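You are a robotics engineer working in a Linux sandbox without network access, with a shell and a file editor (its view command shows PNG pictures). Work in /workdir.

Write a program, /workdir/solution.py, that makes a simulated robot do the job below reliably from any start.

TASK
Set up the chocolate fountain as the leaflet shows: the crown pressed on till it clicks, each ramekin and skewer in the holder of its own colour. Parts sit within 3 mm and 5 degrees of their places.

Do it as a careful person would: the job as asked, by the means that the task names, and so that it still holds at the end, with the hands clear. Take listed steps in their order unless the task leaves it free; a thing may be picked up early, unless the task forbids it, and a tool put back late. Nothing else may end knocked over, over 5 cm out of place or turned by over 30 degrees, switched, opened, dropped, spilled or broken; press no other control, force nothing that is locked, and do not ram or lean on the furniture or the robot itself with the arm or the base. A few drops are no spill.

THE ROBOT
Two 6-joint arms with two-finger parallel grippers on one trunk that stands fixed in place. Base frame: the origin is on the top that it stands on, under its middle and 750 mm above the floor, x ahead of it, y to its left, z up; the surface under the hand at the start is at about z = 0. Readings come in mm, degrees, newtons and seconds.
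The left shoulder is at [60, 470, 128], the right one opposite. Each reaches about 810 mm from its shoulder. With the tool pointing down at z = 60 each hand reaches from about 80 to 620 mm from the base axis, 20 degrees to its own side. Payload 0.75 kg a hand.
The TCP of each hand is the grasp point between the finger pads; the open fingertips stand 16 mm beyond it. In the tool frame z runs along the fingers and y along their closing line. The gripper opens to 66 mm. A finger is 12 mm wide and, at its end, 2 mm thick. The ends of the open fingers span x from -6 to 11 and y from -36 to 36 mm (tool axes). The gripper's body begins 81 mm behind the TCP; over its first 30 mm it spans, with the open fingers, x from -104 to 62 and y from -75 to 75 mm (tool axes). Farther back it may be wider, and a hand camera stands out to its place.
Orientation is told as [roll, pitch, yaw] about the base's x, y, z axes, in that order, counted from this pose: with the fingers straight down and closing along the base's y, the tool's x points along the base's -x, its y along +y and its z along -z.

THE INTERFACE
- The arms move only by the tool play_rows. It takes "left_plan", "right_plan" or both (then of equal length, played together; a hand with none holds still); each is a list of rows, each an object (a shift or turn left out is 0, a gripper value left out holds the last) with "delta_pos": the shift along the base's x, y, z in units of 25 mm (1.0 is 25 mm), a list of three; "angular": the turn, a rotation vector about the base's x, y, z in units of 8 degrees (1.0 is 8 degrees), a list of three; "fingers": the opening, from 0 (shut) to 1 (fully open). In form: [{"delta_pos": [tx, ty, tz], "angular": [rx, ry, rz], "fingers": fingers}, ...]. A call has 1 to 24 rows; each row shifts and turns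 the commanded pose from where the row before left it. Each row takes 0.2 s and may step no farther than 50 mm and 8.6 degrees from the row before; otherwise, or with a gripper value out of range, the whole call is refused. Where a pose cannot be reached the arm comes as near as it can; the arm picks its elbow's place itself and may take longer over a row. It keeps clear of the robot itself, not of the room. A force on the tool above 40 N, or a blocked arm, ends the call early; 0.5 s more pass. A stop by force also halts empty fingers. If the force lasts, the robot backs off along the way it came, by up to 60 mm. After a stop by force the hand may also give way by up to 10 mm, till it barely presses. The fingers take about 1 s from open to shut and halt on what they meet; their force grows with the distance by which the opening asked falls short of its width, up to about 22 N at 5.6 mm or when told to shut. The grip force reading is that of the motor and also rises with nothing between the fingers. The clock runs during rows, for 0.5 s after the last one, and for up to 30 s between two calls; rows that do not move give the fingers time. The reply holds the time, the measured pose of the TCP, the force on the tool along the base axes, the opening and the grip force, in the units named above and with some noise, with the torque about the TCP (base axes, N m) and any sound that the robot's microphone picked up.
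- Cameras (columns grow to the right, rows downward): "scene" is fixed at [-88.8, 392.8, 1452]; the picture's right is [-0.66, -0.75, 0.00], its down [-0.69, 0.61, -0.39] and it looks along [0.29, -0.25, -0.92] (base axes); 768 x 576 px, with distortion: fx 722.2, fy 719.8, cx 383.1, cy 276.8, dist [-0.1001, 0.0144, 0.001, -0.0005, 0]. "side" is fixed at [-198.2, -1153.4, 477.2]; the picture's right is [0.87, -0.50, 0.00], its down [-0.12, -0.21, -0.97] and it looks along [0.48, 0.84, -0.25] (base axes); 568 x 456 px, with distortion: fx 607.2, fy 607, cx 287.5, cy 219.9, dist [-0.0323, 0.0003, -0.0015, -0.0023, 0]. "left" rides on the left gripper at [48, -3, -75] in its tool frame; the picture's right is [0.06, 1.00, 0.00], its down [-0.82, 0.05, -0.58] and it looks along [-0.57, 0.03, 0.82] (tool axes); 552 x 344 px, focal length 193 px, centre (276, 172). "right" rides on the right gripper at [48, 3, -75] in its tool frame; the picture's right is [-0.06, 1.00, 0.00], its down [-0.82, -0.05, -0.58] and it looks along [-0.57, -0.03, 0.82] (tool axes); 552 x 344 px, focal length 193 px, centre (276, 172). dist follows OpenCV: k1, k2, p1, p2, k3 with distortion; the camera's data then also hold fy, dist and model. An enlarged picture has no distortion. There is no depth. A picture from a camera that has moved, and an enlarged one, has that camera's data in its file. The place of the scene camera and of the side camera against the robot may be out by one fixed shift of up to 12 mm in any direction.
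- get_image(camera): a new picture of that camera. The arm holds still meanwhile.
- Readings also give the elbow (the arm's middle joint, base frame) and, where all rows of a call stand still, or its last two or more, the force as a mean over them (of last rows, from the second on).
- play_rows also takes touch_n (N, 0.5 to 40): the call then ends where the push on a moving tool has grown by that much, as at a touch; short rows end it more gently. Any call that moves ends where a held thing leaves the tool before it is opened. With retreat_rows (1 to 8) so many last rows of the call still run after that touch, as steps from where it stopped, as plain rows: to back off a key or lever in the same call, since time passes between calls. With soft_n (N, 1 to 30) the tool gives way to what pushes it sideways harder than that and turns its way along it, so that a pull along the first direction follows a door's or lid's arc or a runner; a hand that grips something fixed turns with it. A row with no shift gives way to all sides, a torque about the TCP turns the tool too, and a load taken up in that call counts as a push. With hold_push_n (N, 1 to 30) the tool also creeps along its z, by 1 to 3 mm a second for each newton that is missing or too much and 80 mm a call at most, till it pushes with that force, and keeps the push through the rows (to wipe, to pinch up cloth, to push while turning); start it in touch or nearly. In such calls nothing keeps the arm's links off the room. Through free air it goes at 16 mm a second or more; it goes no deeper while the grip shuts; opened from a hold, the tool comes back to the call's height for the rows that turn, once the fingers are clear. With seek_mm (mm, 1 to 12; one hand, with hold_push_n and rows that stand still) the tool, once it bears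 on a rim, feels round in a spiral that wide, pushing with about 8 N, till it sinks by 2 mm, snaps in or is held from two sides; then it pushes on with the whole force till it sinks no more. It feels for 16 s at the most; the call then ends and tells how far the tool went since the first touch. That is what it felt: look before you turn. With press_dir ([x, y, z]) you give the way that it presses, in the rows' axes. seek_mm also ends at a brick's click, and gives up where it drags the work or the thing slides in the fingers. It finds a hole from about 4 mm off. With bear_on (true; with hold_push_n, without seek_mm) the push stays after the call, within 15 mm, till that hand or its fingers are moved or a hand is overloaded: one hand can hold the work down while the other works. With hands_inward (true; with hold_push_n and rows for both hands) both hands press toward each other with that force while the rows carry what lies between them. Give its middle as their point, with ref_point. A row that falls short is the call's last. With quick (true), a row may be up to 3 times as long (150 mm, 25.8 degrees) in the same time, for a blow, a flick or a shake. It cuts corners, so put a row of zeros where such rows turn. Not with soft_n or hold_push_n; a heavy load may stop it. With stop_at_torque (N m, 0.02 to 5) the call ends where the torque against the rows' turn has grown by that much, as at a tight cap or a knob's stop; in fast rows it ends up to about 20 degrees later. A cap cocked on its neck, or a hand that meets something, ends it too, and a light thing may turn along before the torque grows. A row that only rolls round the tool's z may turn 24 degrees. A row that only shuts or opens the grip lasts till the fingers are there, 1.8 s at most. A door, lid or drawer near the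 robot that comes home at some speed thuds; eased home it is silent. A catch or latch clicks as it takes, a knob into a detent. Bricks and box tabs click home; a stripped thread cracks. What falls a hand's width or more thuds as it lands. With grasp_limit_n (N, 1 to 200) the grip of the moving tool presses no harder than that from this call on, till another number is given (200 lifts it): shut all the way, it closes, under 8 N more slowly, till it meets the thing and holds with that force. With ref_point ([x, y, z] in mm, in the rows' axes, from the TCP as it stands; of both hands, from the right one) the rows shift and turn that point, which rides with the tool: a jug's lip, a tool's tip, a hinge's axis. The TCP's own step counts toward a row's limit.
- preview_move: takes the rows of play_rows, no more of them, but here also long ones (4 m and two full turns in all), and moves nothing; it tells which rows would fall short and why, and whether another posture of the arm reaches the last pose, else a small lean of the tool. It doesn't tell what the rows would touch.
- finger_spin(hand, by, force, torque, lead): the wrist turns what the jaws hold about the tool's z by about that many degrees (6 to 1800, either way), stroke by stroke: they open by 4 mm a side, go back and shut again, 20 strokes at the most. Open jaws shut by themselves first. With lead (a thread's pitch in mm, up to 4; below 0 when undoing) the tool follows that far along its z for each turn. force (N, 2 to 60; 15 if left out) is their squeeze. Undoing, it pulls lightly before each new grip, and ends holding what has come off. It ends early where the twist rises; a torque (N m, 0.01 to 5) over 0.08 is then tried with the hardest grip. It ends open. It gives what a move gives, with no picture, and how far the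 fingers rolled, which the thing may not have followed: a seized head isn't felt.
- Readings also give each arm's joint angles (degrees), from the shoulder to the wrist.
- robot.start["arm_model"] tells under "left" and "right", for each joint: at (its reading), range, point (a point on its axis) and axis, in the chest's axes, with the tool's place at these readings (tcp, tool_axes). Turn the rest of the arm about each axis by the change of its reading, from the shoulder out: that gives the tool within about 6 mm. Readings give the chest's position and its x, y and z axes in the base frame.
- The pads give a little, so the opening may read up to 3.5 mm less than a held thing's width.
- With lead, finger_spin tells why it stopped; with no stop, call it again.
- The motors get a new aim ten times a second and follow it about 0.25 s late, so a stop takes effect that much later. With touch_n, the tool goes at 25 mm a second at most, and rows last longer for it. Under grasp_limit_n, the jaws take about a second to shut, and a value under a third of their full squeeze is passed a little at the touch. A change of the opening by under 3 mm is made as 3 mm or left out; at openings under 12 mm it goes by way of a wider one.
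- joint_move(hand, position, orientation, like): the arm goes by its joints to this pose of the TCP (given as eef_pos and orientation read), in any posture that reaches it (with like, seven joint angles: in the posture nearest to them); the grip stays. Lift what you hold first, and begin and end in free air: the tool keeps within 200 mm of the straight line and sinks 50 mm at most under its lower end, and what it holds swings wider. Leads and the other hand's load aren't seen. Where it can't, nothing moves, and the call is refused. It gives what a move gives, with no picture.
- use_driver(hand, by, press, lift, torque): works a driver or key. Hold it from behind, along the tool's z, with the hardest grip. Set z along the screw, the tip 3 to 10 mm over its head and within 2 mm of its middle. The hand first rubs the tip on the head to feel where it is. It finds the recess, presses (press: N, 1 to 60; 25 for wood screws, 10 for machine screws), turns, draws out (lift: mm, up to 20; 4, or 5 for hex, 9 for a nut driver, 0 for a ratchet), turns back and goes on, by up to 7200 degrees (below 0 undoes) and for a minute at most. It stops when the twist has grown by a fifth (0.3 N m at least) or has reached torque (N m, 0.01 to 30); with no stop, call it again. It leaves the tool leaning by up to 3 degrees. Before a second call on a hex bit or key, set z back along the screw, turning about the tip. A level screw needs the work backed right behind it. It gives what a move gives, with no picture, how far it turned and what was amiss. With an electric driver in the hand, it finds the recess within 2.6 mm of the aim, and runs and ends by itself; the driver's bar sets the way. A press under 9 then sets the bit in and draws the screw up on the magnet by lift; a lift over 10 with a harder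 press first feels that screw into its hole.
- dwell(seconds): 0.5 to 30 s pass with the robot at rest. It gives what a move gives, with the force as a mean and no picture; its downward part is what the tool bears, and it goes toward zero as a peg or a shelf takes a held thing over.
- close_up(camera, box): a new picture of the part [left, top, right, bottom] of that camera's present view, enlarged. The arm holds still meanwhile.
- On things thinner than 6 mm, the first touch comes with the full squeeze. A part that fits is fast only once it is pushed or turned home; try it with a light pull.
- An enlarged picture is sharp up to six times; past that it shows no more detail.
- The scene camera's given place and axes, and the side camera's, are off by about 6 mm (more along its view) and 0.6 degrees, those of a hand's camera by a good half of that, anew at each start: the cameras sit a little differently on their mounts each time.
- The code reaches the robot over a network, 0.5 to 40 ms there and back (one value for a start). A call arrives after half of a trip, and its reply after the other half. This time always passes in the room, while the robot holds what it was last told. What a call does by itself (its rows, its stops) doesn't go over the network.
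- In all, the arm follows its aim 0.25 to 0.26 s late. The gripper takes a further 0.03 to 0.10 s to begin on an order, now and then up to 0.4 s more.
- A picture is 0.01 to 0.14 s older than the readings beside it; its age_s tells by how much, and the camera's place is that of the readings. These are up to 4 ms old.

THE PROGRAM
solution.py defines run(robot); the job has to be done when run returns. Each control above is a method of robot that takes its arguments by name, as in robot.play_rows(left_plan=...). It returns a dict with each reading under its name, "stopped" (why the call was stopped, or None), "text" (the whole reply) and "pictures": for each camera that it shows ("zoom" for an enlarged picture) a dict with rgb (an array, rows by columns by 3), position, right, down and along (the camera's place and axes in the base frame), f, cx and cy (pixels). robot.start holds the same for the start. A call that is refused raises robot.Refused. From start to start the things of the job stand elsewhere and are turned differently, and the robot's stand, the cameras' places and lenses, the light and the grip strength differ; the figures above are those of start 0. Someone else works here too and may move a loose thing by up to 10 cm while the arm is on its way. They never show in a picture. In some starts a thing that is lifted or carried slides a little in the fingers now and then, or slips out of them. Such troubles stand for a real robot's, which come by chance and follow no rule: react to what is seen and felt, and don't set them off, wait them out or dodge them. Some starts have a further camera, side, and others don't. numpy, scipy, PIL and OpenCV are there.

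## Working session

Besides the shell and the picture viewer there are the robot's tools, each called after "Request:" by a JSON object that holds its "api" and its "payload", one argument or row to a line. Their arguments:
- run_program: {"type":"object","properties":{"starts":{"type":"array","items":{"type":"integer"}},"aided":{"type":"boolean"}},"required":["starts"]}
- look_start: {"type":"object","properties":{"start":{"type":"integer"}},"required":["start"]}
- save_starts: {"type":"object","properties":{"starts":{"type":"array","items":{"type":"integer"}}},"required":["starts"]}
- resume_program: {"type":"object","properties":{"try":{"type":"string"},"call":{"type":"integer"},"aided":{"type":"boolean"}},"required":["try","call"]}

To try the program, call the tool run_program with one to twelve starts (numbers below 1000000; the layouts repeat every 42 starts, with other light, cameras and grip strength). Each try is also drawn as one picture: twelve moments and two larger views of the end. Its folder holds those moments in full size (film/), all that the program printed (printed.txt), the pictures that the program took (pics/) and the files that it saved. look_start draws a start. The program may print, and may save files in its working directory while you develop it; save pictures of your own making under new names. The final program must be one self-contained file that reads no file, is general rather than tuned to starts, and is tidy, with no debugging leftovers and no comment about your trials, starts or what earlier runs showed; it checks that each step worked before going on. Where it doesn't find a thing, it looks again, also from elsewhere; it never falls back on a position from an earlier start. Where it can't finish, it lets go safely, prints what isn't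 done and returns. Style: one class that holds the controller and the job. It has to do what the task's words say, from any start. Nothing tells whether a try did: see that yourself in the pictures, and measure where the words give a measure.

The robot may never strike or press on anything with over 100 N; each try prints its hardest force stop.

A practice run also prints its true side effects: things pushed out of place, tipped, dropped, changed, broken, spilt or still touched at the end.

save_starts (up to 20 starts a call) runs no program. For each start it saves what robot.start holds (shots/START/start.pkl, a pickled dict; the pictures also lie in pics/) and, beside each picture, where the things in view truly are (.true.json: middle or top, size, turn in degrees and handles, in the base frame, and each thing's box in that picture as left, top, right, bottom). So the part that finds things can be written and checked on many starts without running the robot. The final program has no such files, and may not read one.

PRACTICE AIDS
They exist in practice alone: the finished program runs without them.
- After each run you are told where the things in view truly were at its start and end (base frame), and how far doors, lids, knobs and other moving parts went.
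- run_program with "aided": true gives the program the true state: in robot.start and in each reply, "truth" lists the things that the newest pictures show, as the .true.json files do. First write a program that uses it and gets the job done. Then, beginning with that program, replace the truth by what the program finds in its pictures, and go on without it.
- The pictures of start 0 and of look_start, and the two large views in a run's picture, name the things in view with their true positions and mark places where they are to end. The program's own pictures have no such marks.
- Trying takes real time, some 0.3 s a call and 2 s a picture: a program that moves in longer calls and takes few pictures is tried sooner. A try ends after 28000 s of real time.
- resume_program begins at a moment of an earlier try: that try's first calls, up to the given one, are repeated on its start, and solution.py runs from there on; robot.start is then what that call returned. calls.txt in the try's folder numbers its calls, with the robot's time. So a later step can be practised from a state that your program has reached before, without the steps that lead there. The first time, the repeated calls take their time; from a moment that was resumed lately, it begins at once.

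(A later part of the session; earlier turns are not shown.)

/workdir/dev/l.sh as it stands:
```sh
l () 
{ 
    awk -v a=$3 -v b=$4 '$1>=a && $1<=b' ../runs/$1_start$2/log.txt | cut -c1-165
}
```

```bash
cd /workdir/dev; cat src/c_kinds.py; . ./l.sh; l 041 155 0 260 | cut -c1-220 | head -150
```

```text
# ---------------------------------------------------------------- the job

def kind(width, low, depth, lean, lift, rests=(), seat=None, gates=(), leans=range(-90, 91, 5), high=None, near=1):
    """How a kind of part is held, found and fitted.

    width: across the place where it is gripped; low: height on it of the fingers' lowest corner;
    depth: how far the fingertips reach past its axis; lean: the tool's best angle to that axis;
    lift: how far it is raised to come free; rests: tilts in which it may lie about;
    seat: height of its foot over the base's;
    gates: for each narrow place on the way down, the height over the seat at which it is met,
    the height on the part that meets it, and how nearly it has to be hit;
    leans: the angles that will do; high: what low is for a part that is taken upside down;
    near: how far it is aimed toward the shoulder, since the wrist drives it outward once it catches on a rim.
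    """
    return Record(width=width, low=low, depth=depth, lean=lean, lift=lift, rests=rests, seat=seat, gates=gates,
                  rise=gates[0][0] + 22 if gates else 0, leans=leans, high=high, near=near)


ANY_LEAN = range(-150, 151, 5)
KINDS = {
    "ramekin": kind(54, 16, 13, 15, 30, (0, 22, 45, 69, 90), 12, [(6, 0, 1.0)], ANY_LEAN, 33),
    "basin": kind(58, 6, 7, 10, 30, (0, 8), 66, [(18, 0, 0.8), (6, 0, 0.9)]),
    "auger": kind(9, 126, 10, 20, 35, (0, 90), 70, [(14, 0, 0.8)]),
    "tower": kind(42, 59, 13, 45, 30, (0, 87), 70, [(142, 0, 2.0), (124, 0, 0.9), (12, 0, 0.9)]),
    "large tier": kind(49.2, 20.3, 5, 20, 30, (0, 12), 109.2, [(87, 16, 2.5), (52, 16, 1.5), (27, 16, 0.6)]),
    "medium tier": kind(43.2, 17.3, 5, 20, 30, (0, 13), 140, [(59, 13, 2.5), (47, 13, 1.5), (24, 13, 0.6)]),
    "small tier": kind(37.2, 15.3, 5, 20, 30, (0, 15), 167, [(34, 11, 2.5), (22, 11, 0.6)], near=0),
    "crown": kind(50.6, 10, 9, 20, 30, (0, 25, 46, 68, 88), 191, [(21, 0, 2.5), (9, 0, 0.6)], ANY_LEAN, 24.5),
    "skewer": kind(12, 105, 13, 17, 44, (0, 88), 12, [(30, 0, 1.2)], range(5, 31, 5)),
}
# Grips by which a skewer is passed from hand to hand.
BY_THE_NECK = kind(12, 82, 9, 85, 44, leans=(-90, -85, -80, -75, 75, 80, 85, 90))
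BY_THE_END = kind(12, 110, 9, 60, 44)
ORDER = tuple(KINDS)
ON_THE_TOWER = ORDER[4:8]
# Holders on the base: their places, and points on them that show their colour even where flat tops glare.
HOLDERS = {"ramekin": (RINGS, circle(24, 16.9, 60)),
           "skewer": (TUBES, np.r_[circle(6.6, 42.1, 40), circle(4.2, 40.9, 40)])}
BOARD_TOP = 12.0
# Corners of the board and the table, from the middle of the skewers' rack; x of the table's edge behind the mast.
BOARD = (np.array([-277.0, -143.0]), np.array([33.0, 702.0]))
TABLE = (np.array([-520.0, -320.0]), np.array([130.0, 870.0]))
NEAR_EDGE = -45
WORKSPACE = [np.array([x, y, BOARD_TOP]) for x in (20, 260, 500) for y in (-440, -200, 40, 280, 500)]
CELL = 127
# Room that the hand leaves to other things: as a rule, and where a part can't be got at otherwise.
GAPS = (2.5, -1, -4)
# Aims for the tries at a narrow place, in mm away from the shoulder and across.
NUDGES = np.array([(0, 0, 0), (-1, 0, 0), (1.5, 0, 0), (-0.5, 1.5, 0), (-0.5, -1.5, 0), (-2, 0, 0)])
# Shares of a shape's edges that a fit must find: where it is expected, where it is sought, to end a search.
FOUND, LIKELY, CERTAIN = 0.42, 0.5, 0.7
# Views of the base for calibrating: bearing, lean and roll of the tool, aim past its middle, least distance.
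LOOKOUTS = [(0, 5, 0, 0, 300), (-35, 20, 0, 0, 300), (-20, 30, 70, 0, 300), (0, 40, 110, 0, 280),
            (0, 25, 30, 0, 280), (15, -10, 0, 0, 280), (40, 20, 0, 0, 300), (20, 30, -70, 0, 300),
            (0, 40, -110, 0, 280), (0, 25, 0, 110, 220), (20, 15, 0, 70, 180), (0, 5, 0, 60, 180)]


def among(thing, things):
    return any(thing is other for other in things)


def missing(parts):
    """One of each kind of the parts whose place isn't known."""
    return {part.kind: part for part in parts if part.frame is None}


def bodies(things):
    return [(SHAPES[thing.kind], thing.frame) for thing in things]


def middle(name, frame):
    return apply(frame, SHAPES[name][0].middle)


def outline(part):
    return apply(part.frame, surface_points(part.kind))


def seen_end_on(fit):
    """Whether the fitted part points at the camera.  Any round thing can pass for a long part that does."""
    sight = middle(fit.kind, fit.frame) - fit.view.frame[:3, 3]
    return abs(sight @ fit.frame[:3, 2]) > 0.99 * norm(sight)


def telling(fits):
    """The fits that say something about their part, best first."""
    return sorted((fit for fit in fits if fit.kind not in ("auger", "skewer") or not seen_end_on(fit)),
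                  key=lambda fit: -fit.evidence)


def colour_of(fit):
    """The colour of a fitted skewer's handle, or of a ramekin's wall where it mirrors neither lamp nor table."""
    if fit.kind == "skewer":
        points = apply(fit.frame, np.r_[circle(5.6, 126.8, 16), circle(3, 128.1, 16), circle(6.1, 105, 16)])
    elif abs(fit.frame[2, 2]) > 0.6:
        points = apply(fit.frame, circle(24.6, 30 if fit.frame[2, 2] > 0 else 10, 60))
    else:
        points = apply(fit.frame, circle(27.1, 28, 60))
        points = points[np.argsort(points[:, 2])[40:]]
    return colour_at(fit.view, points, [(SHAPES[fit.kind], fit.frame)])


   2   travel left [ 50. -15.  85.   0. 100.   0.] err [-0.8  1.5  1.9]
   3   travel right [-50. -15.  85.   0. 100.   0.] err [ 0.1 -1.4  2.2]
   7   travel left [-56.  -4.  96.   0.  84.  -1.] err [-2.3  0.5  1.8]
   8    locate calibrate plate score 0.76 n 600 [-3.5  2.  -8. ] [-1.38  0.14  2.99] sd [1.09 1.23 1.39]
   9   travel left [-19. -13. 109. -19.  78.  74.] err [1.6 1.1 1. ]
  10    locate calibrate plate score 0.78 n 600 [ 2.   4.4 -1.4] [-0.1   0.16  0.21] sd [0.55 1.44 1.06]
  11   travel left [-13.   3.  91. -28.  73. 137.] err [-1.  -0.6  0.3]
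  12    locate calibrate plate score 0.77 n 600 [-0.5 -0.7 -1. ] [-0.11  0.09 -0.04] sd [0.79 1.44 1.37]
  13   travel left [-26. -12. 110. -25.  48. 150.] err [-0.2  2.3 -1.2]
  14    locate calibrate plate score 0.80 n 600 [-0.1  0.1  0.6] [ 0.02 -0.02 -0.03] sd [0.68 1.24 1.4 ]
  16   travel left [-58.  17.  68.  -3. 105. -18.] err [-1.1 -1.6  0.6]
  17    locate calibrate plate score 0.74 n 600 [ 0.5 -0.6  0.7] [ 0.07  0.09 -0.03] sd [1.06 0.97 1.67]
  18   travel left [-93.  -5. 100.  20.  81. -81.] err [-2.8 -0.1 -0.5]
  19    locate calibrate plate score 0.78 n 600 [-0.3  0.5  0.1] [-0.11 -0.05 -0.03] sd [1.28 0.65 1.07]
  20   travel left [ -78.   -9.  109.   21.   44. -144.] err [-1.7  1.2 -1.4]
  21    locate calibrate plate score 0.76 n 600 [0.  0.2 0.3] [-0.05  0.01 -0.  ] sd [1.41 0.74 1.45]
  22   travel left [-59.  14.  92.   7.  61. -27.] err [ 0.9 -1.4  1.3]
  23    locate calibrate plate score 0.75 n 553 [-0.2  0.1 -0.2] [0.03 0.01 0.02] sd [0.34 0.31 0.43]
  24   travel left [-56.  19.  81.   0.  76.  -1.] err [0.2 0.1 0.2]
  25    locate calibrate plate score 0.79 n 600 [-0.1 -0.   0.1] [ 0.02  0.04 -0.01] sd [0.31 0.35 0.51]
  27   travel left [ 50. -15.  85.   0. 100.   0.] err [-0.2  3.5  0.3]
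  28   travel right [64. 17. 69. -0. 90.  1.] err [-0.5  0.4  0.3]
  29    locate calibrate plate score 0.71 n 600 [ 1.   9.4 -6.7] [-0.11 -3.48  1.04] sd [1.05 1.47 1.55]
  30   travel right [ 80.  12.  82. -15.  48. 134.] err [-1.8 -0.6 -1. ]
  31    locate calibrate plate score 0.72 n 600 [ 1.1  1.1 -1. ] [ 0.03  0.62 -0.01] sd [1.5  0.83 1.61]
  33   travel right [ 34.  10.  81.  19.  82. -70.] err [ 0.4 -0.2  4.4]
  34    locate calibrate plate score 0.73 n 600 [-1.   1.5  1.5] [ 0.1  -0.27 -0.07] sd [0.54 1.51 1.19]
  35   travel right [  43.   10.   85.   17.   48. -137.] err [-0.6 -0.1 -1.9]
  36    locate calibrate plate score 0.76 n 600 [0.8 0.  0.2] [-0.07  0.01 -0.06] sd [0.8  1.23 1.45]
  36 CAL left [-0.58 -0.01  0.1   0.76  1.14  2.53] [-0.22  1.26  0.22] [-3.75  1.92  3.91] 0.9998
  36 CAL right [-0.65 -0.71  0.67  2.36  1.6   0.91] [ 0.29 -1.53 -0.68] [ 2.04  0.06 -4.88] 0.9971
  36 CAL base [339.3  70.5  12. ] t0.0 102s
  38   travel right [-50. -15.  85.   0. 100.   0.] err [ 1.7 -0.5  0. ]
  39    locate register_scene plate score 0.86 n 600 [ 1.5 -5.8 12.5] [-0.38 -0.07  0.15] sd [0.1  0.11 0.68]
  55   rack 0.68 [ 445.  -205.6   23.8] t0.9
  56   rack 0.37 [ 445.8 -244.3   24. ] t0.3
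  57   rack 0.46 [ 444.2 -206.3   23.5] t0.5
  58   rack 0.35 [ 444.  -282.7   24.1] t0.3
  59   rack 0.13 [383.7 120.7  23.9] t0.3
  60   rack 0.15 [ 446.4 -361.6   24. ] t0.1
  61    fit find_rack scene skewer 0.82 n71 [ 445.3 -108.8   25.3] t1.0 moved [ 0.5 -0.9  0.2] 0.3deg
  61    fit find_rack scene skewer 0.66 n72 [ 445.1 -148.1   24.5] t1.1 moved [ 0.9  0.3 -0.1] 1.2deg
  61    fit find_rack scene skewer 0.88 n72 [ 444.9 -187.3   24.3] t0.7 moved [-0.2 -1.   0.3] 0.2deg
  61    fit find_rack scene skewer 0.85 n68 [ 444.4 -226.9   23.6] t1.9 moved [-3.5 -0.4 -0. ] 2.8deg
  61    fit find_rack scene skewer 0.90 n57 [ 444.6 -266.7   22.9] t2.6 moved [ 0.2  0.6 -0.3] 3.0deg
  61    fit find_rack scene skewer 0.84 n71 [ 443.9 -305.    22.7] t2.0 moved [-4.4 -0.6  0. ] 2.8deg
  62    fit fit_upright scene basin 0.81 n600 [399.9 307.   10.1] t0.1 moved [-0.1 -0.2  1. ] 0.2deg
  62   note basin 0.81 ev 0.81 [399.9 306.7  12. ] t0.1 slid 2.0 
  63    fit fit_upright scene large tier 0.84 n321 [301.7 425.6  10.2] t0.1 moved [ 0.1 -0.2  0.2] 0.3deg
  63   note large tier 0.84 ev 0.84 [301.9 425.1  12.1] t0.1 slid 2.0 
  64    fit fit_upright scene medium tier 0.85 n275 [248.8 282.9  10.5] t0.1 moved [ 0.1 -0.2  0.7] 0.4deg
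  64   note medium tier 0.85 ev 0.85 [249.1 282.7  12.4] t0.1 slid 2.0 
  65    fit fit_upright scene small tier 0.84 n214 [ 350.2 -217.5   11.7] t0.1 moved [-0.1 -0.2 -0.3] 0.6deg
  65   note small tier 0.84 ev 0.84 [ 350.2 -217.5   11.7] t0.1 slid 0.0 
  66    fit fit_upright scene tower 0.80 n518 [ 350.9 -130.2   10.5] t0.1 moved [0.2 0.5 1.2] 0.1deg
  66   note tower 0.80 ev 0.80 [ 351.  -129.7   12.4] t0.1 slid 2.0 
  67    fit fit_upright scene auger 0.74 n276 [442.2 443.3  15.1] t0.3 moved [-0.3 -1.2  4.8] 0.2deg
  67   note auger 0.74 ev 0.74 [441.7 440.8  24. ] t0.3 slid 9.0 
  68    fit fit_upright scene ramekin 0.95 n180 [ 229.7 -132.2   11.8] t0.5 moved [0.1 0.3 1.1] 0.1deg
  68   note ramekin 0.95 ev 0.95 [ 229.7 -132.2   11.8] t0.5 slid 0.0 
  69    fit fit_upright scene ramekin 0.52 n161 [ 444.5 -376.3    8.7] t5.9 moved [-0.2 -1.  -2.1] 0.9deg
  70    fit fit_upright scene ramekin 0.51 n162 [ 445.8 -376.     9.9] t5.1 moved [ 0.4 -0.7 -0.8] 1.2deg
  71    fit fit_upright scene crown 0.87 n235 [ 444.9 -377.2   22.8] t0.9 moved [-0.5  4.   8.2] 1.1deg
  71   note crown 0.87 ev 0.87 [ 446.1 -387.7    0.2] t0.9 slid -23.0 
  71   odd [[141, -241], [139, -347], [313, 147], [479, 459], [229, 115], [407, -511], [265, 101]]
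  72   note ramekin 0.86 ev 0.86 [ 160.1 -245.5   27.6] t91.2 slid 0.0 
  73   note ramekin 0.78 ev 0.78 [ 160.3 -343.2   28. ] t91.3 slid 3.0 
  73 SURVEY rack [ 445.  -205.6    0. ] t0.0 236s
  73    ramekin (array([ 139., -244.,   27.]), 91) [0.43 0.27 0.31] 0
  73    ramekin (array([ 230., -132.,   33.]), 1) [0.1  0.44 0.44] 2
  73    ramekin (array([ 139., -343.,   28.]), 91) [0.35 0.34 0.32] 1
  73    basin (array([400., 307.,  32.]), 0)  None
  73    auger (array([442., 441.,  95.]), 0)  None
  73    tower (array([ 351., -130.,   77.]), 0)  None
  73    large tier (array([302., 425.,  27.]), 0)  None
  73    medium tier (array([249., 283.,  25.]), 0)  None
  73    small tier (array([ 350., -218.,   24.]), 0)  None
  73    crown (array([ 446., -388.,   14.]), 1)  None
  73    skewer (array([ 442., -226.,   88.]), 2) [0.48 0.41 0.11] 2
  73    skewer (array([ 446., -110.,   88.]), 1) [0.26 0.51 0.23] 3
  73    skewer (array([ 442., -304.,   88.]), 2) [0.58 0.32 0.1 ] 1
  73    skewer (array([ 446., -264.,   88.]), 3) [0.18 0.29 0.53] 4
  73    skewer (array([ 446., -148.,   88.]), 1) [0.52 0.28 0.18] 0
  73    skewer (array([ 445., -188.,   88.]), 1) [0.36 0.2  0.44] 5
  73 INSTALL ramekin [ 160.1 -245.5   27.6] t91.2 236s
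  74   plan ('right', 40, 2.7) 0.5s
  76   travel right [114.   7. 132. -40.  80. -45.] err [-0.  -1.2  0.1]
  77    fit look_at right ramekin 0.85 n197 [ 163.  -249.3   25.1] t90.3 moved [ 2.9 -3.7 -2.2] 0.8deg
  81   settle 1 [-0.8 -0.1 -0.5]
  82   grip 0 -> 52.5
  84    fit look_in_hand right ramekin 0.76 n121 [ 162.3 -250.8   54.8] t89.9 moved [-0.  -0.6 -0.1] 0.4deg
  86   travel right [ 80.  48.  51. -36.  58.  63.] err [ 3.4 -2.2 -4.2]
  87    fit look_in_hand right ramekin 0.79 n70 [267.1 141.2  47.3] t0.5 moved [-0.2 -0.1  0.1] 0.2deg
  87    locate align plate score 0.75 n 160 [-0.5  0.9 -1.3] [ 0.18 -0.04  0.11] sd [0.23 0.19 0.32]
  89    fit look_in_hand right ramekin 0.77 n71 [263.8 142.8  39.1] t0.5 moved [ 0.1  0.1 -0.2] 0.2deg
  89    locate align plate score 0.66 n 173 [ 0.1  0.2 -0.2] [ 0.15 -0.08  0.24] sd [0.21 0.16 0.32]
  94   settle 5 [-0.3  0.9  0.1]
  95   push to -2 h 1.3 off [ 0.1 -0.4] F [-0.9, 5.2, 8.4]
  96   push to -3 h 1.3 off [0.5 1. ] F [-2.2, -10.1, 4.2]
 100    locate align plate score 0.72 n 315 [-0.4 -0.   0.1] [ 0.17 -0.1   0.24] sd [0.19 0.11 0.23]
 100    fit look_at right ramekin 0.83 n106 [263.9 144.7  25.3] t0.4 moved [-1.3 -0.4  0.1] 0.1deg
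 100 DONE ramekin [-0.3  0.8  1.3] t0.4
 100 INSTALL ramekin [ 229.7 -132.2   11.8] t0.5 297s
 102   travel right [-50. -15.  85.   0. 100.   0.] err [-0.1 -0.9  1.7]
 104   plan ('right', 15, 0.2) 0.3s
 105   travel right [ 64.  -1. 118.  -1.  48.   5.] err [-0.7 -2.5  1.1]
 106    fit look_at right ramekin 0.86 n209 [ 230.7 -132.6   11.4] t0.2 moved [ 0.8 -0.6 -0.4] 0.7deg
 107    fit review scene ramekin 0.00 n0 [ 160.3 -343.2   28. ] t91.3 moved [0. 0. 0.] 0.0deg
 110   settle 1 [-0.7  1.   0.3]
 111   grip 0 -> 52.5
 113    fit look_in_hand right ramekin 0.71 n147 [ 228.1 -133.2   39.6] t0.7 moved [-0.9  1.4  0.4] 0.1deg
 114   travel right [66. 25. 84.  1. 56. -4.] err [-0.6 -1.2 -0.4]
 115    fit look_in_hand right ramekin 0.75 n124 [261.7  -3.9  51.7] t0.5 moved [-0.1 -0.1  0.1] 0.2deg
 115    locate align plate score 0.68 n 310 [-0.3 -0.7 -0.6] [-0.07 -0.03 -0.04] sd [0.11 0.1  0.17]
 117   push to 12 h 13.2 off [0.2 0.2] F [1.3, 1.9, 4.2]
 118    fit look_in_hand right ramekin 0.74 n112 [262.8  -2.3  36.8] t0.2 moved [ 0.  -0.1  0. ] 0.1deg
 118    locate align plate score 0.67 n 322 [-0.   0.2 -0.3] [ 0.01 -0.02  0.  ] sd [0.12 0.11 0.17]
 119   settle 1 [-0.4  0.3  2.6]
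 120   push to -2 h 1.1 off [0.6 0.2] F [0.0, 0.2, 7.8]
 121   push to -3 h 1.0 off [0.6 0.4] F [-2.7, -7.5, 7.7]
 125    locate align plate score 0.68 n 377 [-0.1 -0.2  0.1] [-0.09 -0.04 -0.05] sd [0.11 0.1  0.17]
 125    fit look_at right ramekin 0.87 n149 [262.8  -1.7  24.7] t0.2 moved [-1.1 -0.4 -0.3] 0.1deg
 125 DONE ramekin [-0.5  0.2  0.7] t0.2
 125 INSTALL ramekin [ 160.3 -343.2   28. ] t91.3 356s
 127   travel right [-50. -15.  85.   0. 100.   0.] err [-1.  -1.9  3. ]
 129   plan None 1.2s
 129   RELAY ('right', 150, 30.5) [ 208.2 -118.    39. ] t90.0 44.0s
 131   travel right [ 13.  14. 134.  27.  91. 162.] err [-0.  -0.6  0. ]
 132    fit look_at right ramekin 0.77 n142 [ 162.1 -345.4   25. ] t90.3 moved [ 1.8 -2.  -2.7] 1.0deg
 140   settle 6 [ 3.  -0.6  1.1]
 141 STOP stopped in row 1 (right hand): the force on the tool passed its limit at 46 N (the readings are from after the stop); the commanded pose is now the measure
 141   grip 0 -> 58.1
 141 TROUBLE RuntimeError('the grip on the ramekin failed') < install fetch close_in
 145   travel right [-50. -15.  85.   0. 100.   0.] err [25.9  0.9 -8. ]
 146    locate review_base plate score 0.85 n 600 [ 0.1  0.  -0. ] [-0.   -0.   -0.02] sd [0.06 0.07 0.1 ]
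 149 INSTALL ramekin [ 162.1 -345.4   25. ] t90.3 477s
 151   plan None 1.5s
 151   RELAY None None 43.0s
 151   plan None 1.4s
 151   RELAY ('right', 150, 35.0) [ 208.2 -118.    39. ] t90.0 43.3s
 152   travel right [ 12.  15. 134.  26.  92. 161.] err [ 9.7 -2.1  3.3]
 153    fit look_at right ramekin 0.78 n140 [ 157.5 -343.5   24.8] t90.2 moved [-4.6  1.1 -0.1] 2.1deg
 154   travel right [ 14.  15. 134.  26.  92. 161.] err [ 4.9 -0.3  2.2]
 155    fit look_at right ramekin 0.59 n141 [ 156.5 -343.5   23.8] t88.0 moved [-0.9 -0.  -0.2] 2.2deg
 155    fit look_at right ramekin 0.58 n141 [ 156.5 -343.5   23.8] t87.9 moved [-1.  -0.  -0.2] 2.3deg
 158 STOP stopped in row 4 (right hand): the force on the tool passed its limit at 40 N (the readings are from after the stop); the commanded pose is now the measure
 158 TROUBLE RuntimeError('the arm was stopped: stopped in row 4 (right hand): the force on the tool passed its limit at 40 N (the readings are from after the stop);
 161   travel right [-50. -15.  85.   0. 100.   0.] err [ 14.7   4.1 -16.6]
 162    locate review_base plate score 0.85 n 600 [ 0.1  0.  -0. ] [-0.   -0.   -0.02] sd [0.06 0.07 0.1 ]
 165 INSTALL ramekin [ 156.5 -343.5   23.8] t88.0 618s
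```

```bash
cd /workdir/dev; . ./l.sh; l 041 155 165 330 | cut -c1-200 | grep -v "review_base" | head -120; echo ------; ls ../runs | grep -E "start(29|71|113)$"; grep -n "INSTALL ramekin\|plan\|RELAY\|TROUBLE" ../runs/034_start113/log.txt | head -20 | cut -c1-200
```

```text
 165 INSTALL ramekin [ 156.5 -343.5   23.8] t88.0 618s
 166   plan None 1.4s
 166   RELAY None None 40.2s
 166   plan None 1.3s
 166   RELAY ('right', 150, 42.5) [ 208.2 -118.    39. ] t90.0 40.4s
 168   travel right [ 14.  17. 133.  26.  93. 161.] err [-4.4  0.8 -2.9]
 169    fit look_at right ramekin 0.74 n143 [ 157.2 -343.3   24.1] t86.6 moved [ 0.7 -0.3  0.8] 1.9deg
 169 TROUBLE RuntimeError('no room for the fingers at the ramekin') < install fetch close_in aim_at
 173   travel right [-50. -15.  85.   0. 100.   0.] err [ 4.4  0.4 -6.3]
 177 INSTALL ramekin [ 157.2 -343.3   24.1] t86.6 755s
 178   plan None 1.3s
 178   RELAY None None 30.2s
 178   plan None 1.2s
 178   RELAY ('right', 145, 45.9) [ 208.2 -208.    39. ] t90.0 39.9s
 180   travel right [ 14.  14. 134.  26.  91. 161.] err [-0.7  0.6 -2. ]
 181    fit look_at right ramekin 0.55 n142 [ 157.  -343.6   23.9] t87.7 moved [-0.2  0.2 -0.6] 1.8deg
 181    fit look_at right ramekin 0.55 n141 [ 156.9 -343.6   23.9] t87.8 moved [-0.3  0.2 -0.6] 2.0deg
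 181 TROUBLE RuntimeError('no room for the fingers at the ramekin') < install fetch close_in aim_at
 185   travel right [-50. -15.  85.   0. 100.   0.] err [ 1.3  0.4 -5.4]
 189 INSTALL ramekin [ 157.  -343.6   23.9] t87.7 874s
 190   plan None 1.3s
 190   RELAY None None 37.3s
 190   plan None 1.0s
 190   RELAY ('right', 150, 50.3) [ 208.2 -118.    39. ] t90.0 39.5s
 192   travel right [ 14.  17. 133.  26.  93. 161.] err [ 1.4  0.4 -0.1]
 193    fit look_at right ramekin 0.67 n143 [ 157.2 -343.7   24. ] t86.9 moved [0.3 0.1 0.4] 0.8deg
 193 TROUBLE RuntimeError('no room for the fingers at the ramekin') < install fetch close_in aim_at
 197   travel right [-50. -15.  85.   0. 100.   0.] err [ 1.6 -0.4 -2.6]
 201 INSTALL ramekin [ 157.2 -343.7   24. ] t86.9 1003s
 202   plan None 1.3s
 202   RELAY None None 39.2s
 202   plan None 1.0s
 202   RELAY None None 36.2s
 202   plan None 1.4s
 202   RELAY ('right', 90, 23.9) [ 208.2 -208.    39. ] t90.0 38.9s
 204   travel right [  74.    2.  130.   -8.   87. -104.] err [ 1.4  0.  -0.2]
 205    fit look_at right ramekin 0.77 n158 [ 159.  -344.4   26.2] t91.4 moved [ 1.7 -1.1  0.6] 4.6deg
 209 STOP stopped in row 3 (right hand): the force on the tool passed its limit at 40 N (the readings are from after the stop); the commanded pose is now the measure
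 209 TROUBLE RuntimeError('the arm was stopped: stopped in row 3 (right hand): the force on the tool passed its limit at 40 N (the readings are from after the stop);
 213   travel right [-50. -15.  85.   0. 100.   0.] err [ 1.3  0.1 -9.2]
 217 INSTALL ramekin [ 159.  -344.4   26.2] t91.4 1186s
 218   plan None 1.2s
 218   RELAY None None 39.1s
 218   plan None 1.3s
 218   RELAY ('right', -140, 40.0) [ 214.7 -169.2   39. ] t90.0 40.6s
 219   travel right [ 13.   7. 138.  27.  85. -19.] err [ 2.1  1.3 -2.3]
 220    fit look_at right ramekin 0.74 n153 [ 157.8 -342.1   26.5] t91.0 moved [-1.2  2.8  0.4] 1.3deg
 224 STOP short row 2 (row 2: the arm would meet the robot's body; short by 4.0 mm and 1.0 degrees)
 225 STOP short row 1 (row 1: the arm would meet the robot's body; short by 4.0 mm and 1.0 degrees)
 226 STOP short row 1 (row 1: the arm would meet the robot's body; short by 4.0 mm and 1.0 degrees)
 227 STOP short row 1 (row 1: the arm would meet the robot's body; short by 4.0 mm and 1.0 degrees)
 228 STOP short row 1 (row 1: the arm would meet the robot's body; short by 4.0 mm and 1.0 degrees)
 228   settle 6 [6.9 0.2 2.8]
 228 TROUBLE RuntimeError("the fingers don't get round the ramekin") < install fetch close_in
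 231   travel right [-50. -15.  85.   0. 100.   0.] err [ -0.5   2.4 -10.9]
 235 INSTALL ramekin [ 157.8 -342.1   26.5] t91.0 1339s
 237   plan None 1.2s
 237   RELAY None None 38.1s
 237   plan None 1.3s
 237   RELAY ('right', -140, 44.0) [ 214.7 -169.2   39. ] t90.0 38.8s
 238   travel right [ 17.   6. 137.  25.  85.  -6.] err [-0.4  4.6 -4.9]
 239    fit look_at right ramekin 0.74 n156 [ 157.7 -342.4   26.4] t91.1 moved [-0.  -0.4 -0.2] 0.2deg
 245 STOP short row 2 (row 2: the arm would meet the robot's body; short by 3.0 mm and 1.0 degrees)
 247   settle 6 [4.8 0.8 1.5]
 247 TROUBLE RuntimeError("the fingers don't get round the ramekin") < install fetch close_in
 250   travel right [-50. -15.  85.   0. 100.   0.] err [ 13.3   4.  -19.7]
 254 INSTALL ramekin [ 157.7 -342.4   26.4] t91.1 1498s
 256   plan None 1.3s
 256   RELAY None None 39.7s
 256   plan None 1.3s
 256   RELAY ('right', -140, 48.4) [ 214.7 -169.2   39. ] t90.0 40.6s
 257   travel right [ 22.   5. 135.  22.  86.   6.] err [ 7.4  1.1 -0.5]
 258    fit look_at right ramekin 0.73 n155 [ 157.8 -341.9   26.3] t91.1 moved [ 0.   0.5 -0.1] 0.3deg
 266   settle 6 [4.  1.6 1.2]
 267   grip 0 -> 52.8
 269    fit look_in_hand right ramekin 0.80 n124 [ 155.9 -337.5   54.4] t90.8 moved [ 0.2  2.2 -0.1] 0.5deg
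 270   travel right [ 75.  30.  92. -22. 103. -26.] err [ 5.  -0.3 -6.7]
 271    fit look_in_hand right ramekin 0.80 n123 [ 219.1 -170.2   62.5] t89.9 moved [-0.1  0.  -0.1] 0.2deg
 273   push to 4 h 2.2 off [2.4 2.2] F [0.0, -0.5, 3.3]
 274   push to -3 h -0.6 off [2.  1.9] F [-0.8, -1.2, 12.7]
 278    fit look_at right ramekin 0.81 n77 [ 220.2 -166.8   38.3] t90.4 moved [ 3.1  0.4 -0.2] 0.1deg
 278 INSTALL ramekin [ 220.2 -166.8   38.3] t90.4 1672s
 280   travel right [-50. -15.  85.   0. 100.   0.] err [ 13.9  18.5 -10.3]
 282   plan ('right', 40, 3.2) 0.6s
 283   travel right [ 23.  -2. 140.  63.  60.  58.] err [7.3 4.6 1.4]
 284    fit look_at right ramekin 0.85 n196 [ 221.7 -166.6   37.3] t89.7 moved [ 1.5  0.2 -0.7] 0.7deg
 293   settle 6 [11.5  0.9 -0.1]
 293 TROUBLE RuntimeError("the fingers don't get round the ramekin") < install fetch close_in
 296   travel right [-50. -15.  85.   0. 100.   0.] err [  6.8  12.8 -11.9]
 298    fit review scene ramekin 0.09 n83 [ 224.8 -164.8   36. ] t88.6 moved [ 2.7  1.7 -0.9] 1.5deg
 299    fit review scene ramekin 0.18 n120 [ 222.3 -170.1   36.5] t85.1 moved [ 0.3 -3.5  0.9] 4.6deg
 299 LOST ramekin [ 221.7 -166.6   37.3] t89.7
 305 END 1757s cpu 791s mem 647MB
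------
022_start29
034_start113
85:  73 INSTALL ramekin [ 159.6 -244.1   27. ] t90.2 149s
86:  74   plan ('right', 40, 2.7) 0.4s
104:  96 INSTALL ramekin [ 230.3 -130.4   12.5] t0.5 180s
106: 100   plan ('right', 15, 0.2) 0.2s
124: 121 INSTALL ramekin [ 159.8 -341.8   27.2] t90.2 217s
126: 124   plan None 0.9s
127: 124   RELAY None None 29.0s
128: 124   plan None 0.8s
129: 124   RELAY ('right', 150, 31.6) [ 118.2 -118.    27. ] t90.0 29.0s
141: 150 INSTALL ramekin [ 119.8 -120.1   23. ] t87.0 324s
144: 156   plan ('left', 50, 4.6) 0.5s
164: 181   plan ('left', 10, 1.8) 0.5s
190: 207   plan ('left', 20, 0.0) 0.0s
210: 233   plan ('left', 40, 0.2) 0.2s
242: 268   plan ('left', 20, 2.4) 0.5s
271: 304   plan ('left', 20, 3.0) 0.5s
299: 341   plan ('right', 35, 2.7) 0.5s
322: 369   plan ('right', 40, 1.7) 0.3s
345: 403   plan None 0.1s
356: 417   plan ('left', 20, 3.4) 0.2s
```

```bash
cd /workdir/dev; cat rec.py; cat harness.py | head -220
```

```text
import pickle, numpy as np, cv2, glob
import job as J
def folder(run,start): return '/workdir/runs/%03d_start%d'%(run,start)
def calls(run,start):
    f=open(folder(run,start)+'/calls.pkl','rb'); s=pickle.load(f); C=[]
    while True:
        try: C.append(pickle.load(f))
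        except Exception: break
    return s,C
def picture(C,n):
    p=dict(next(iter(C[n-1][2]['pictures'].values()))); p['rgb']=cv2.imdecode(p['rgb'],1); return p
class Fake:
    class Refused(Exception): pass
def state(run,start,tag):
    s=J.FountainJob.__new__(J.FountainJob); s.__dict__.update(pickle.load(open(folder(run,start)+'/state_%s.pkl'%tag,'rb'))); s.robot=Fake(); s.troubles=(RuntimeError,); s.__dict__.setdefault("least_gap",2.5); s.__dict__.setdefault("first_plans",[])
    return s
"""Development wrapper: records calls, logs steps and draws every fit."""
import sys,os,time,pickle,traceback,copy
import numpy as np, cv2
cv2.setNumThreads(1)
import job as J, dbg
LOG=None; N=[0]; T0=time.time(); REC=[]
def log(*a): print('%4d'%N[0],*a,file=LOG,flush=True)
class Tap:
    def __init__(s,robot): s.robot=robot; s.start=robot.start; s.Refused=robot.Refused
    def __getattr__(s,name):
        def call(**kw):
            r=getattr(s.robot,name)(**kw); N[0]+=1
            keep={k:v for k,v in r.items() if k!='pictures'}
            if r.get('pictures'): keep['pictures']={k:{**p,'rgb':cv2.imencode('.jpg',p['rgb'],[1,97,cv2.IMWRITE_JPEG_SAMPLING_FACTOR,cv2.IMWRITE_JPEG_SAMPLING_FACTOR_444])[1]} for k,p in r['pictures'].items()}
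            pickle.dump((name,kw,keep),s.f); s.f.flush()
            if r.get('stopped'): log('STOP',r['stopped'])
            for k in r:
                if 'out of reach' in k: log('STOP short',r[k])
            for line in r.get('text','').splitlines():
                if 'sound' in line.lower() or 'heard' in line.lower() or 'note' in line.lower(): log('HEARD',line[:200])
            return r
        return call
def tilt(F): return np.degrees(np.arccos(np.clip(F[2,2],-1,1)))
def fmt(F): return 'None' if F is None else '%s t%.1f'%(F[:3,3].round(1),tilt(F))
FITS=[]
def shot(view,bodies,others,label):
    im=dbg.overlay(view,bodies,others,size=400); cv2.putText(im,'%d %s'%(N[0],label),(4,16),0,.5,(0,255,255),1,cv2.LINE_AA)
    cv2.imwrite('fits/%04d_%d.jpg'%(N[0],len([f for f in FITS if f==N[0]])),im[...,::-1]); FITS.append(N[0])
def wrap(name,after=None,before=None):
    old=getattr(J.FountainJob,name)
    def new(s,*a,**k):
        b=before(s,*a,**k) if before else None
        r=old(s,*a,**k)
        if after: after(s,r,b,*a,**k)
        return r
    setattr(J.FountainJob,name,new)
LAST={}
oldloc=J.locate
def locate(view,bodies,centre,doubt,others=(),**k):
    f=oldloc(view,bodies,centre,doubt,others,**k); LAST.update(view=view,bodies=bodies,fit=f,others=others)
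    who=sys._getframe(1).f_code.co_name
    if who not in('fit_part','fit_rack','find_base','<listcomp>'):
        log('   locate',who,bodies[0][0][0].name,'score %.2f n %d'%(f.score,len(f.edges.points)),f.motion[:3].round(1),np.degrees(f.motion[3:6]).round(2),'sd',np.sqrt(np.diag(f.doubt))[:3] if f.score else '')
        shot(view,[(s,f.move@F) for s,F in bodies],others,'%s %.2f'%(who,f.score))
    return f
J.locate=locate
def a_fit(s,r,b,view,part,frame,shift,tl):
    who=sys._getframe(2).f_code.co_name; name=part.kind
    if who in('<listcomp>','search','<genexpr>','fit_lying','fit_upright','rate_rack'): return
    if who=='review' and r.score>.55: return
    if who=='look_closer': who=sys._getframe(3).f_code.co_name
    log('   fit',who,view.camera,name,'%.2f n%d'%(r.score,len(r.edges.points)),fmt(r.frame),'moved',(J.middle(name,r.frame)-J.middle(name,frame)).round(1),'%.1fdeg'%np.degrees(J.angle_between(r.frame[:3,2],frame[:3,2])))
    shot(view,[(J.SHAPES[name],r.frame)],s.others([part]),'%s %.2f'%(name,r.score))
wrap('fit_part',a_fit)
def state(s): return {k:v for k,v in s.__dict__.items() if k not in('robot','troubles')}
def dump(s,tag): pickle.dump(state(s),open('state_%s.pkl'%tag,'wb'))
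def a_cal(s,r,b):
    for a in s.arms.values(): log('CAL',a.side,np.degrees(a.offsets),a.home-J.SHOULDERS[a.side],a.mount[:3,3]-a.told_mount[:3,3],'%.4f'%a.lens)
    log('CAL base',fmt(s.base.frame),'%.0fs'%(time.time()-T0))
wrap('calibrate',a_cal)
def a_survey(s,r,b):
    log('SURVEY rack',fmt(s.rack),'%.0fs'%(time.time()-T0))
    for p in s.parts: log('  ',p.kind,None if p.frame is None else (J.middle(p.kind,p.frame).round(0),round(float(tilt(p.frame)))),p.colour if p.kind in('ramekin','skewer') else '',p.holder)
wrap('survey',a_survey)
def b_inst(s,part): log('INSTALL',part.kind,fmt(part.frame),'%.0fs'%(time.time()-T0)); dump(s,'%04d'%N[0])
wrap('install',None,b_inst)
oldcs=J.FountainJob.check_seated
def cs(s,part):
    off=J.inverse(s.seat(part))@part.frame if part.frame is not None else None; r=oldcs(s,part)
    if off is None or J.norm(off[:3,3])<40: log('DONE' if r else 'NOT SEATED',part.kind,fmt(off))
    return r
J.FountainJob.check_seated=cs
def pl(r): return (r.arm.side,r.lean,round(float(r.cost),1)) if r.cost<np.inf else None
def a_plan(s,r,b,part,*a,**k):
    if sys._getframe(2).f_code.co_name not in('plan_relay','plan_passing'): log('  plan',pl(r),'%.1fs'%(time.time()-b))
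wrap('plan',a_plan,lambda s,*a,**k: time.time())
wrap('plan_relay',lambda s,r,b,*a: log('  RELAY',pl(r),fmt(getattr(r,'spot',None)),'%.1fs'%(time.time()-b)),lambda s,*a,**k: time.time())
def a_settle(s,r,b,arm,goal,point,*a): log('  settle',N[0]-b,(J.apply(s.tool(arm),point)-J.apply(goal,point)).round(1))
wrap('settle',a_settle,lambda s,*a:N[0])
wrap('set_fingers',lambda s,r,b,arm,o: log('  grip',o,'->',r) if o==0 else 0)
def a_press(s,r,b,arm,height,aside=0,stir=0): log('  stir' if stir else '  push','to %.0f h %.1f'%(height,r),'off',(J.apply(s.tool(arm),arm.hold[:3,3])-s.seat(arm.part)[:3,3])[:2].round(1),'F',s.reading[arm.side+'_ft_force'])
wrap('press',a_press)
def attempt(s,step,*a):
    try: step(*a)
    except s.troubles as t:
        s.last_trouble=str(t); log('TROUBLE',repr(t),'<',' '.join(f.name for f in traceback.extract_tb(t.__traceback__) if f.name not in('new','attempt')))
        if not isinstance(t,RuntimeError): log(traceback.format_exc())
        dump(s,'%04dt'%N[0]); return False
    return True
J.FountainJob.attempt=attempt
wrap('lose',None,lambda s,p: log('LOST',p.kind,fmt(p.frame))) if 0 else None
oldlose=J.FountainJob.lose
J.FountainJob.lose=staticmethod(lambda p: (log('LOST',p.kind,fmt(p.frame)),oldlose(p))[1])
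wrap('find_again',lambda s,r,b,p: log('FOUND',p.kind,fmt(p.frame),p.holder))
wrap('travel',lambda s,r,b,arm,goal: log('  travel',arm.side,np.degrees(goal).round(),'err',(s.tool(arm)[:3,3]-J.chain(arm.shoulder,goal)[0][:3,3]).round(1)))
wrap('swing',lambda s,r,b,arm,goal: log('  swing',arm.side,np.degrees(goal).round(),np.degrees(s.joints(arm)).round()))
def strip(view,frame,e,text):
    F=J.inverse(view.frame)@frame; z=np.arange(90,-42,-.33); side=np.cross(F[:3,2],F[:3,3]); side/=J.norm(side)
    im=cv2.remap(view.rgb,J.pixels(view,J.apply(F,z[:,None]*J.UP)[:,None]+np.arange(-9,9.1,.3)[:,None]*side).astype(np.float32),None,cv2.INTER_LINEAR)[...,::-1].copy()
    k=int(np.clip((93-e)/.33,0,len(im)-1)); im[k,:8]=im[k,-8:]=(0,255,0)
    cv2.putText(im,'%d'%N[0],(2,12),0,.4,(255,255,255)); cv2.putText(im,text,(2,30),0,.4,(255,255,255)); cv2.imwrite('fits/tip%04d.png'%N[0],im)
oldend=J.shaft_end
def shaft_end(view,frame):
    r=oldend(view,frame); log('  tip','%.1f %.2f'%r); strip(view,frame,r[0],'%.0f'%r[0]); return r
J.shaft_end=shaft_end
oldmiss=J.misses_mouth
def misses_mouth(view,frame,mouth):
    r=oldmiss(view,frame,mouth); grey=cv2.blur(J.strip_along(view,frame,mouth-np.arange(-8,20,.5),7).mean(2),(3,3))+2
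    around=np.minimum.reduce([grey[:-24,7:-7],grey[24:,7:-7],grey[12:-12,:-14],grey[12:-12,14:]])
    log('  mouth','%.2f %.2f'%((around/grey[12:-12,7:-7]).max(),J.shaft_shows(view,frame,mouth-np.arange(16,28,.5)).mean())); strip(view,frame,mouth,str(r)); return r
J.misses_mouth=misses_mouth
wrap('is_genuine',lambda s,r,b,p,f: 0 if r or f.score<.5 else log('  not genuine',p.kind,'%.2f'%f.score,fmt(f.frame),'new %.2f'%s.newness(p,f.frame) if p.backdrop else ''))
def a_note(s,r,b,p,f):
    if p.kind!='skewer' or s.holder_colours and p.last_seen is not None:
        log('  note',p.kind,'%.2f ev %.2f'%(f.score,f.evidence),fmt(p.frame),'slid',(p.frame[2,3]-f.frame[2,3]).round(),'new %.2f'%s.newness(p,f.frame) if p.backdrop else '')
        if tilt(f.frame)>5 or p.last_seen is not None: shot(f.view,[(J.SHAPES[p.kind],f.frame)],s.others([p]),'note %s %.2f'%(p.kind,f.score))
wrap('note',a_note)
wrap('oddities',lambda s,r,b,t: log('  odd',[o[:2].astype(int).tolist() for o in r]))
oldnov=J.FountainJob.novelties
def novelties(s,p):
    r=list(oldnov(s,p)); log('  new',[o.astype(int).tolist() for o in r]); dump(s,'%04dn'%N[0])
    cv2.imwrite('fits/%04d_9.jpg'%N[0],np.clip(s.last_glance.rgb[...,::-1]*.7+J.changes(p.backdrop.view,s.last_glance)[...,None]*(0,200,0),0,255).astype(np.uint8))
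    return r
J.FountainJob.novelties=novelties
wrap('rate_rack',lambda s,r,b,v,f: log('  rack %.2f'%r[0],fmt(r[1])))
wrap('plan_passing',lambda s,r,b,*a: log('  PASS',pl(r)))
def inject(rates,seed):
    """Practice only: lets each part go once, somewhere along its carry, to exercise the recovery."""
    rng=np.random.default_rng(seed); old=J.FountainJob.travel
    def travel(s,arm,goal):
        p=arm.part
        if p and not hasattr(p,'tested'):
            p.tested=True
            if rng.random()<rates.get(p.kind,rates.get('*',0)):
                arm.shoulder=arm.home; path=s.route(arm,s.joints(arm),goal); path=path[:max(1,int(np.ceil(len(path)*rng.random()**.7)))]
                if (np.sign(path[:,4])==np.sign(s.joints(arm)[4])).all():
                    s.follow(arm,path); log('DROP',p.kind,fmt(s.tool(arm)@arm.hold))
                    s.set_fingers(arm,min(66,arm.opening+8)); s.robot.dwell(seconds=1)
                    raise RuntimeError('let go for the test')
        return old(s,arm,goal)
    J.FountainJob.travel=travel
def run(robot,body=None):
    global LOG
    if os.path.exists('/workdir/dev/drops.txt'):
        start=int(''.join(c for c in os.getcwd().split('start')[-1] if c.isdigit()) or 0); rates=eval(open('/workdir/dev/drops.txt').read()).get(start)
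        if rates: inject(rates,start)
    LOG=open('log.txt','w'); os.makedirs('fits',exist_ok=True); tap=Tap(robot); tap.__dict__['f']=open('calls.pkl','wb'); pickle.dump(robot.start,tap.f)
    try:
        (body or J.run)(tap)
    except Exception: log(traceback.format_exc()); print(traceback.format_exc()[-400:])
    import resource; log('END %.0fs cpu %.0fs mem %dMB'%(time.time()-T0,time.process_time(),resource.getrusage(resource.RUSAGE_SELF).ru_maxrss/1024))
def b_lih(s,arm,view=None): return arm.hold.copy()
def a_lih(s,r,b,arm,view=None):
    k=arm.part.kind; d=J.norm(J.apply(b,J.surface_points(k))-J.apply(arm.hold,J.surface_points(k))).max() if k!='auger' else max(J.norm(J.apply(b,z*J.UP)-J.apply(arm.hold,z*J.UP)) for z in (0,142))
    if d>9: log('HOLD CHANGED',k,'%.0f mm'%d)
wrap('look_in_hand',a_lih,b_lih)
```

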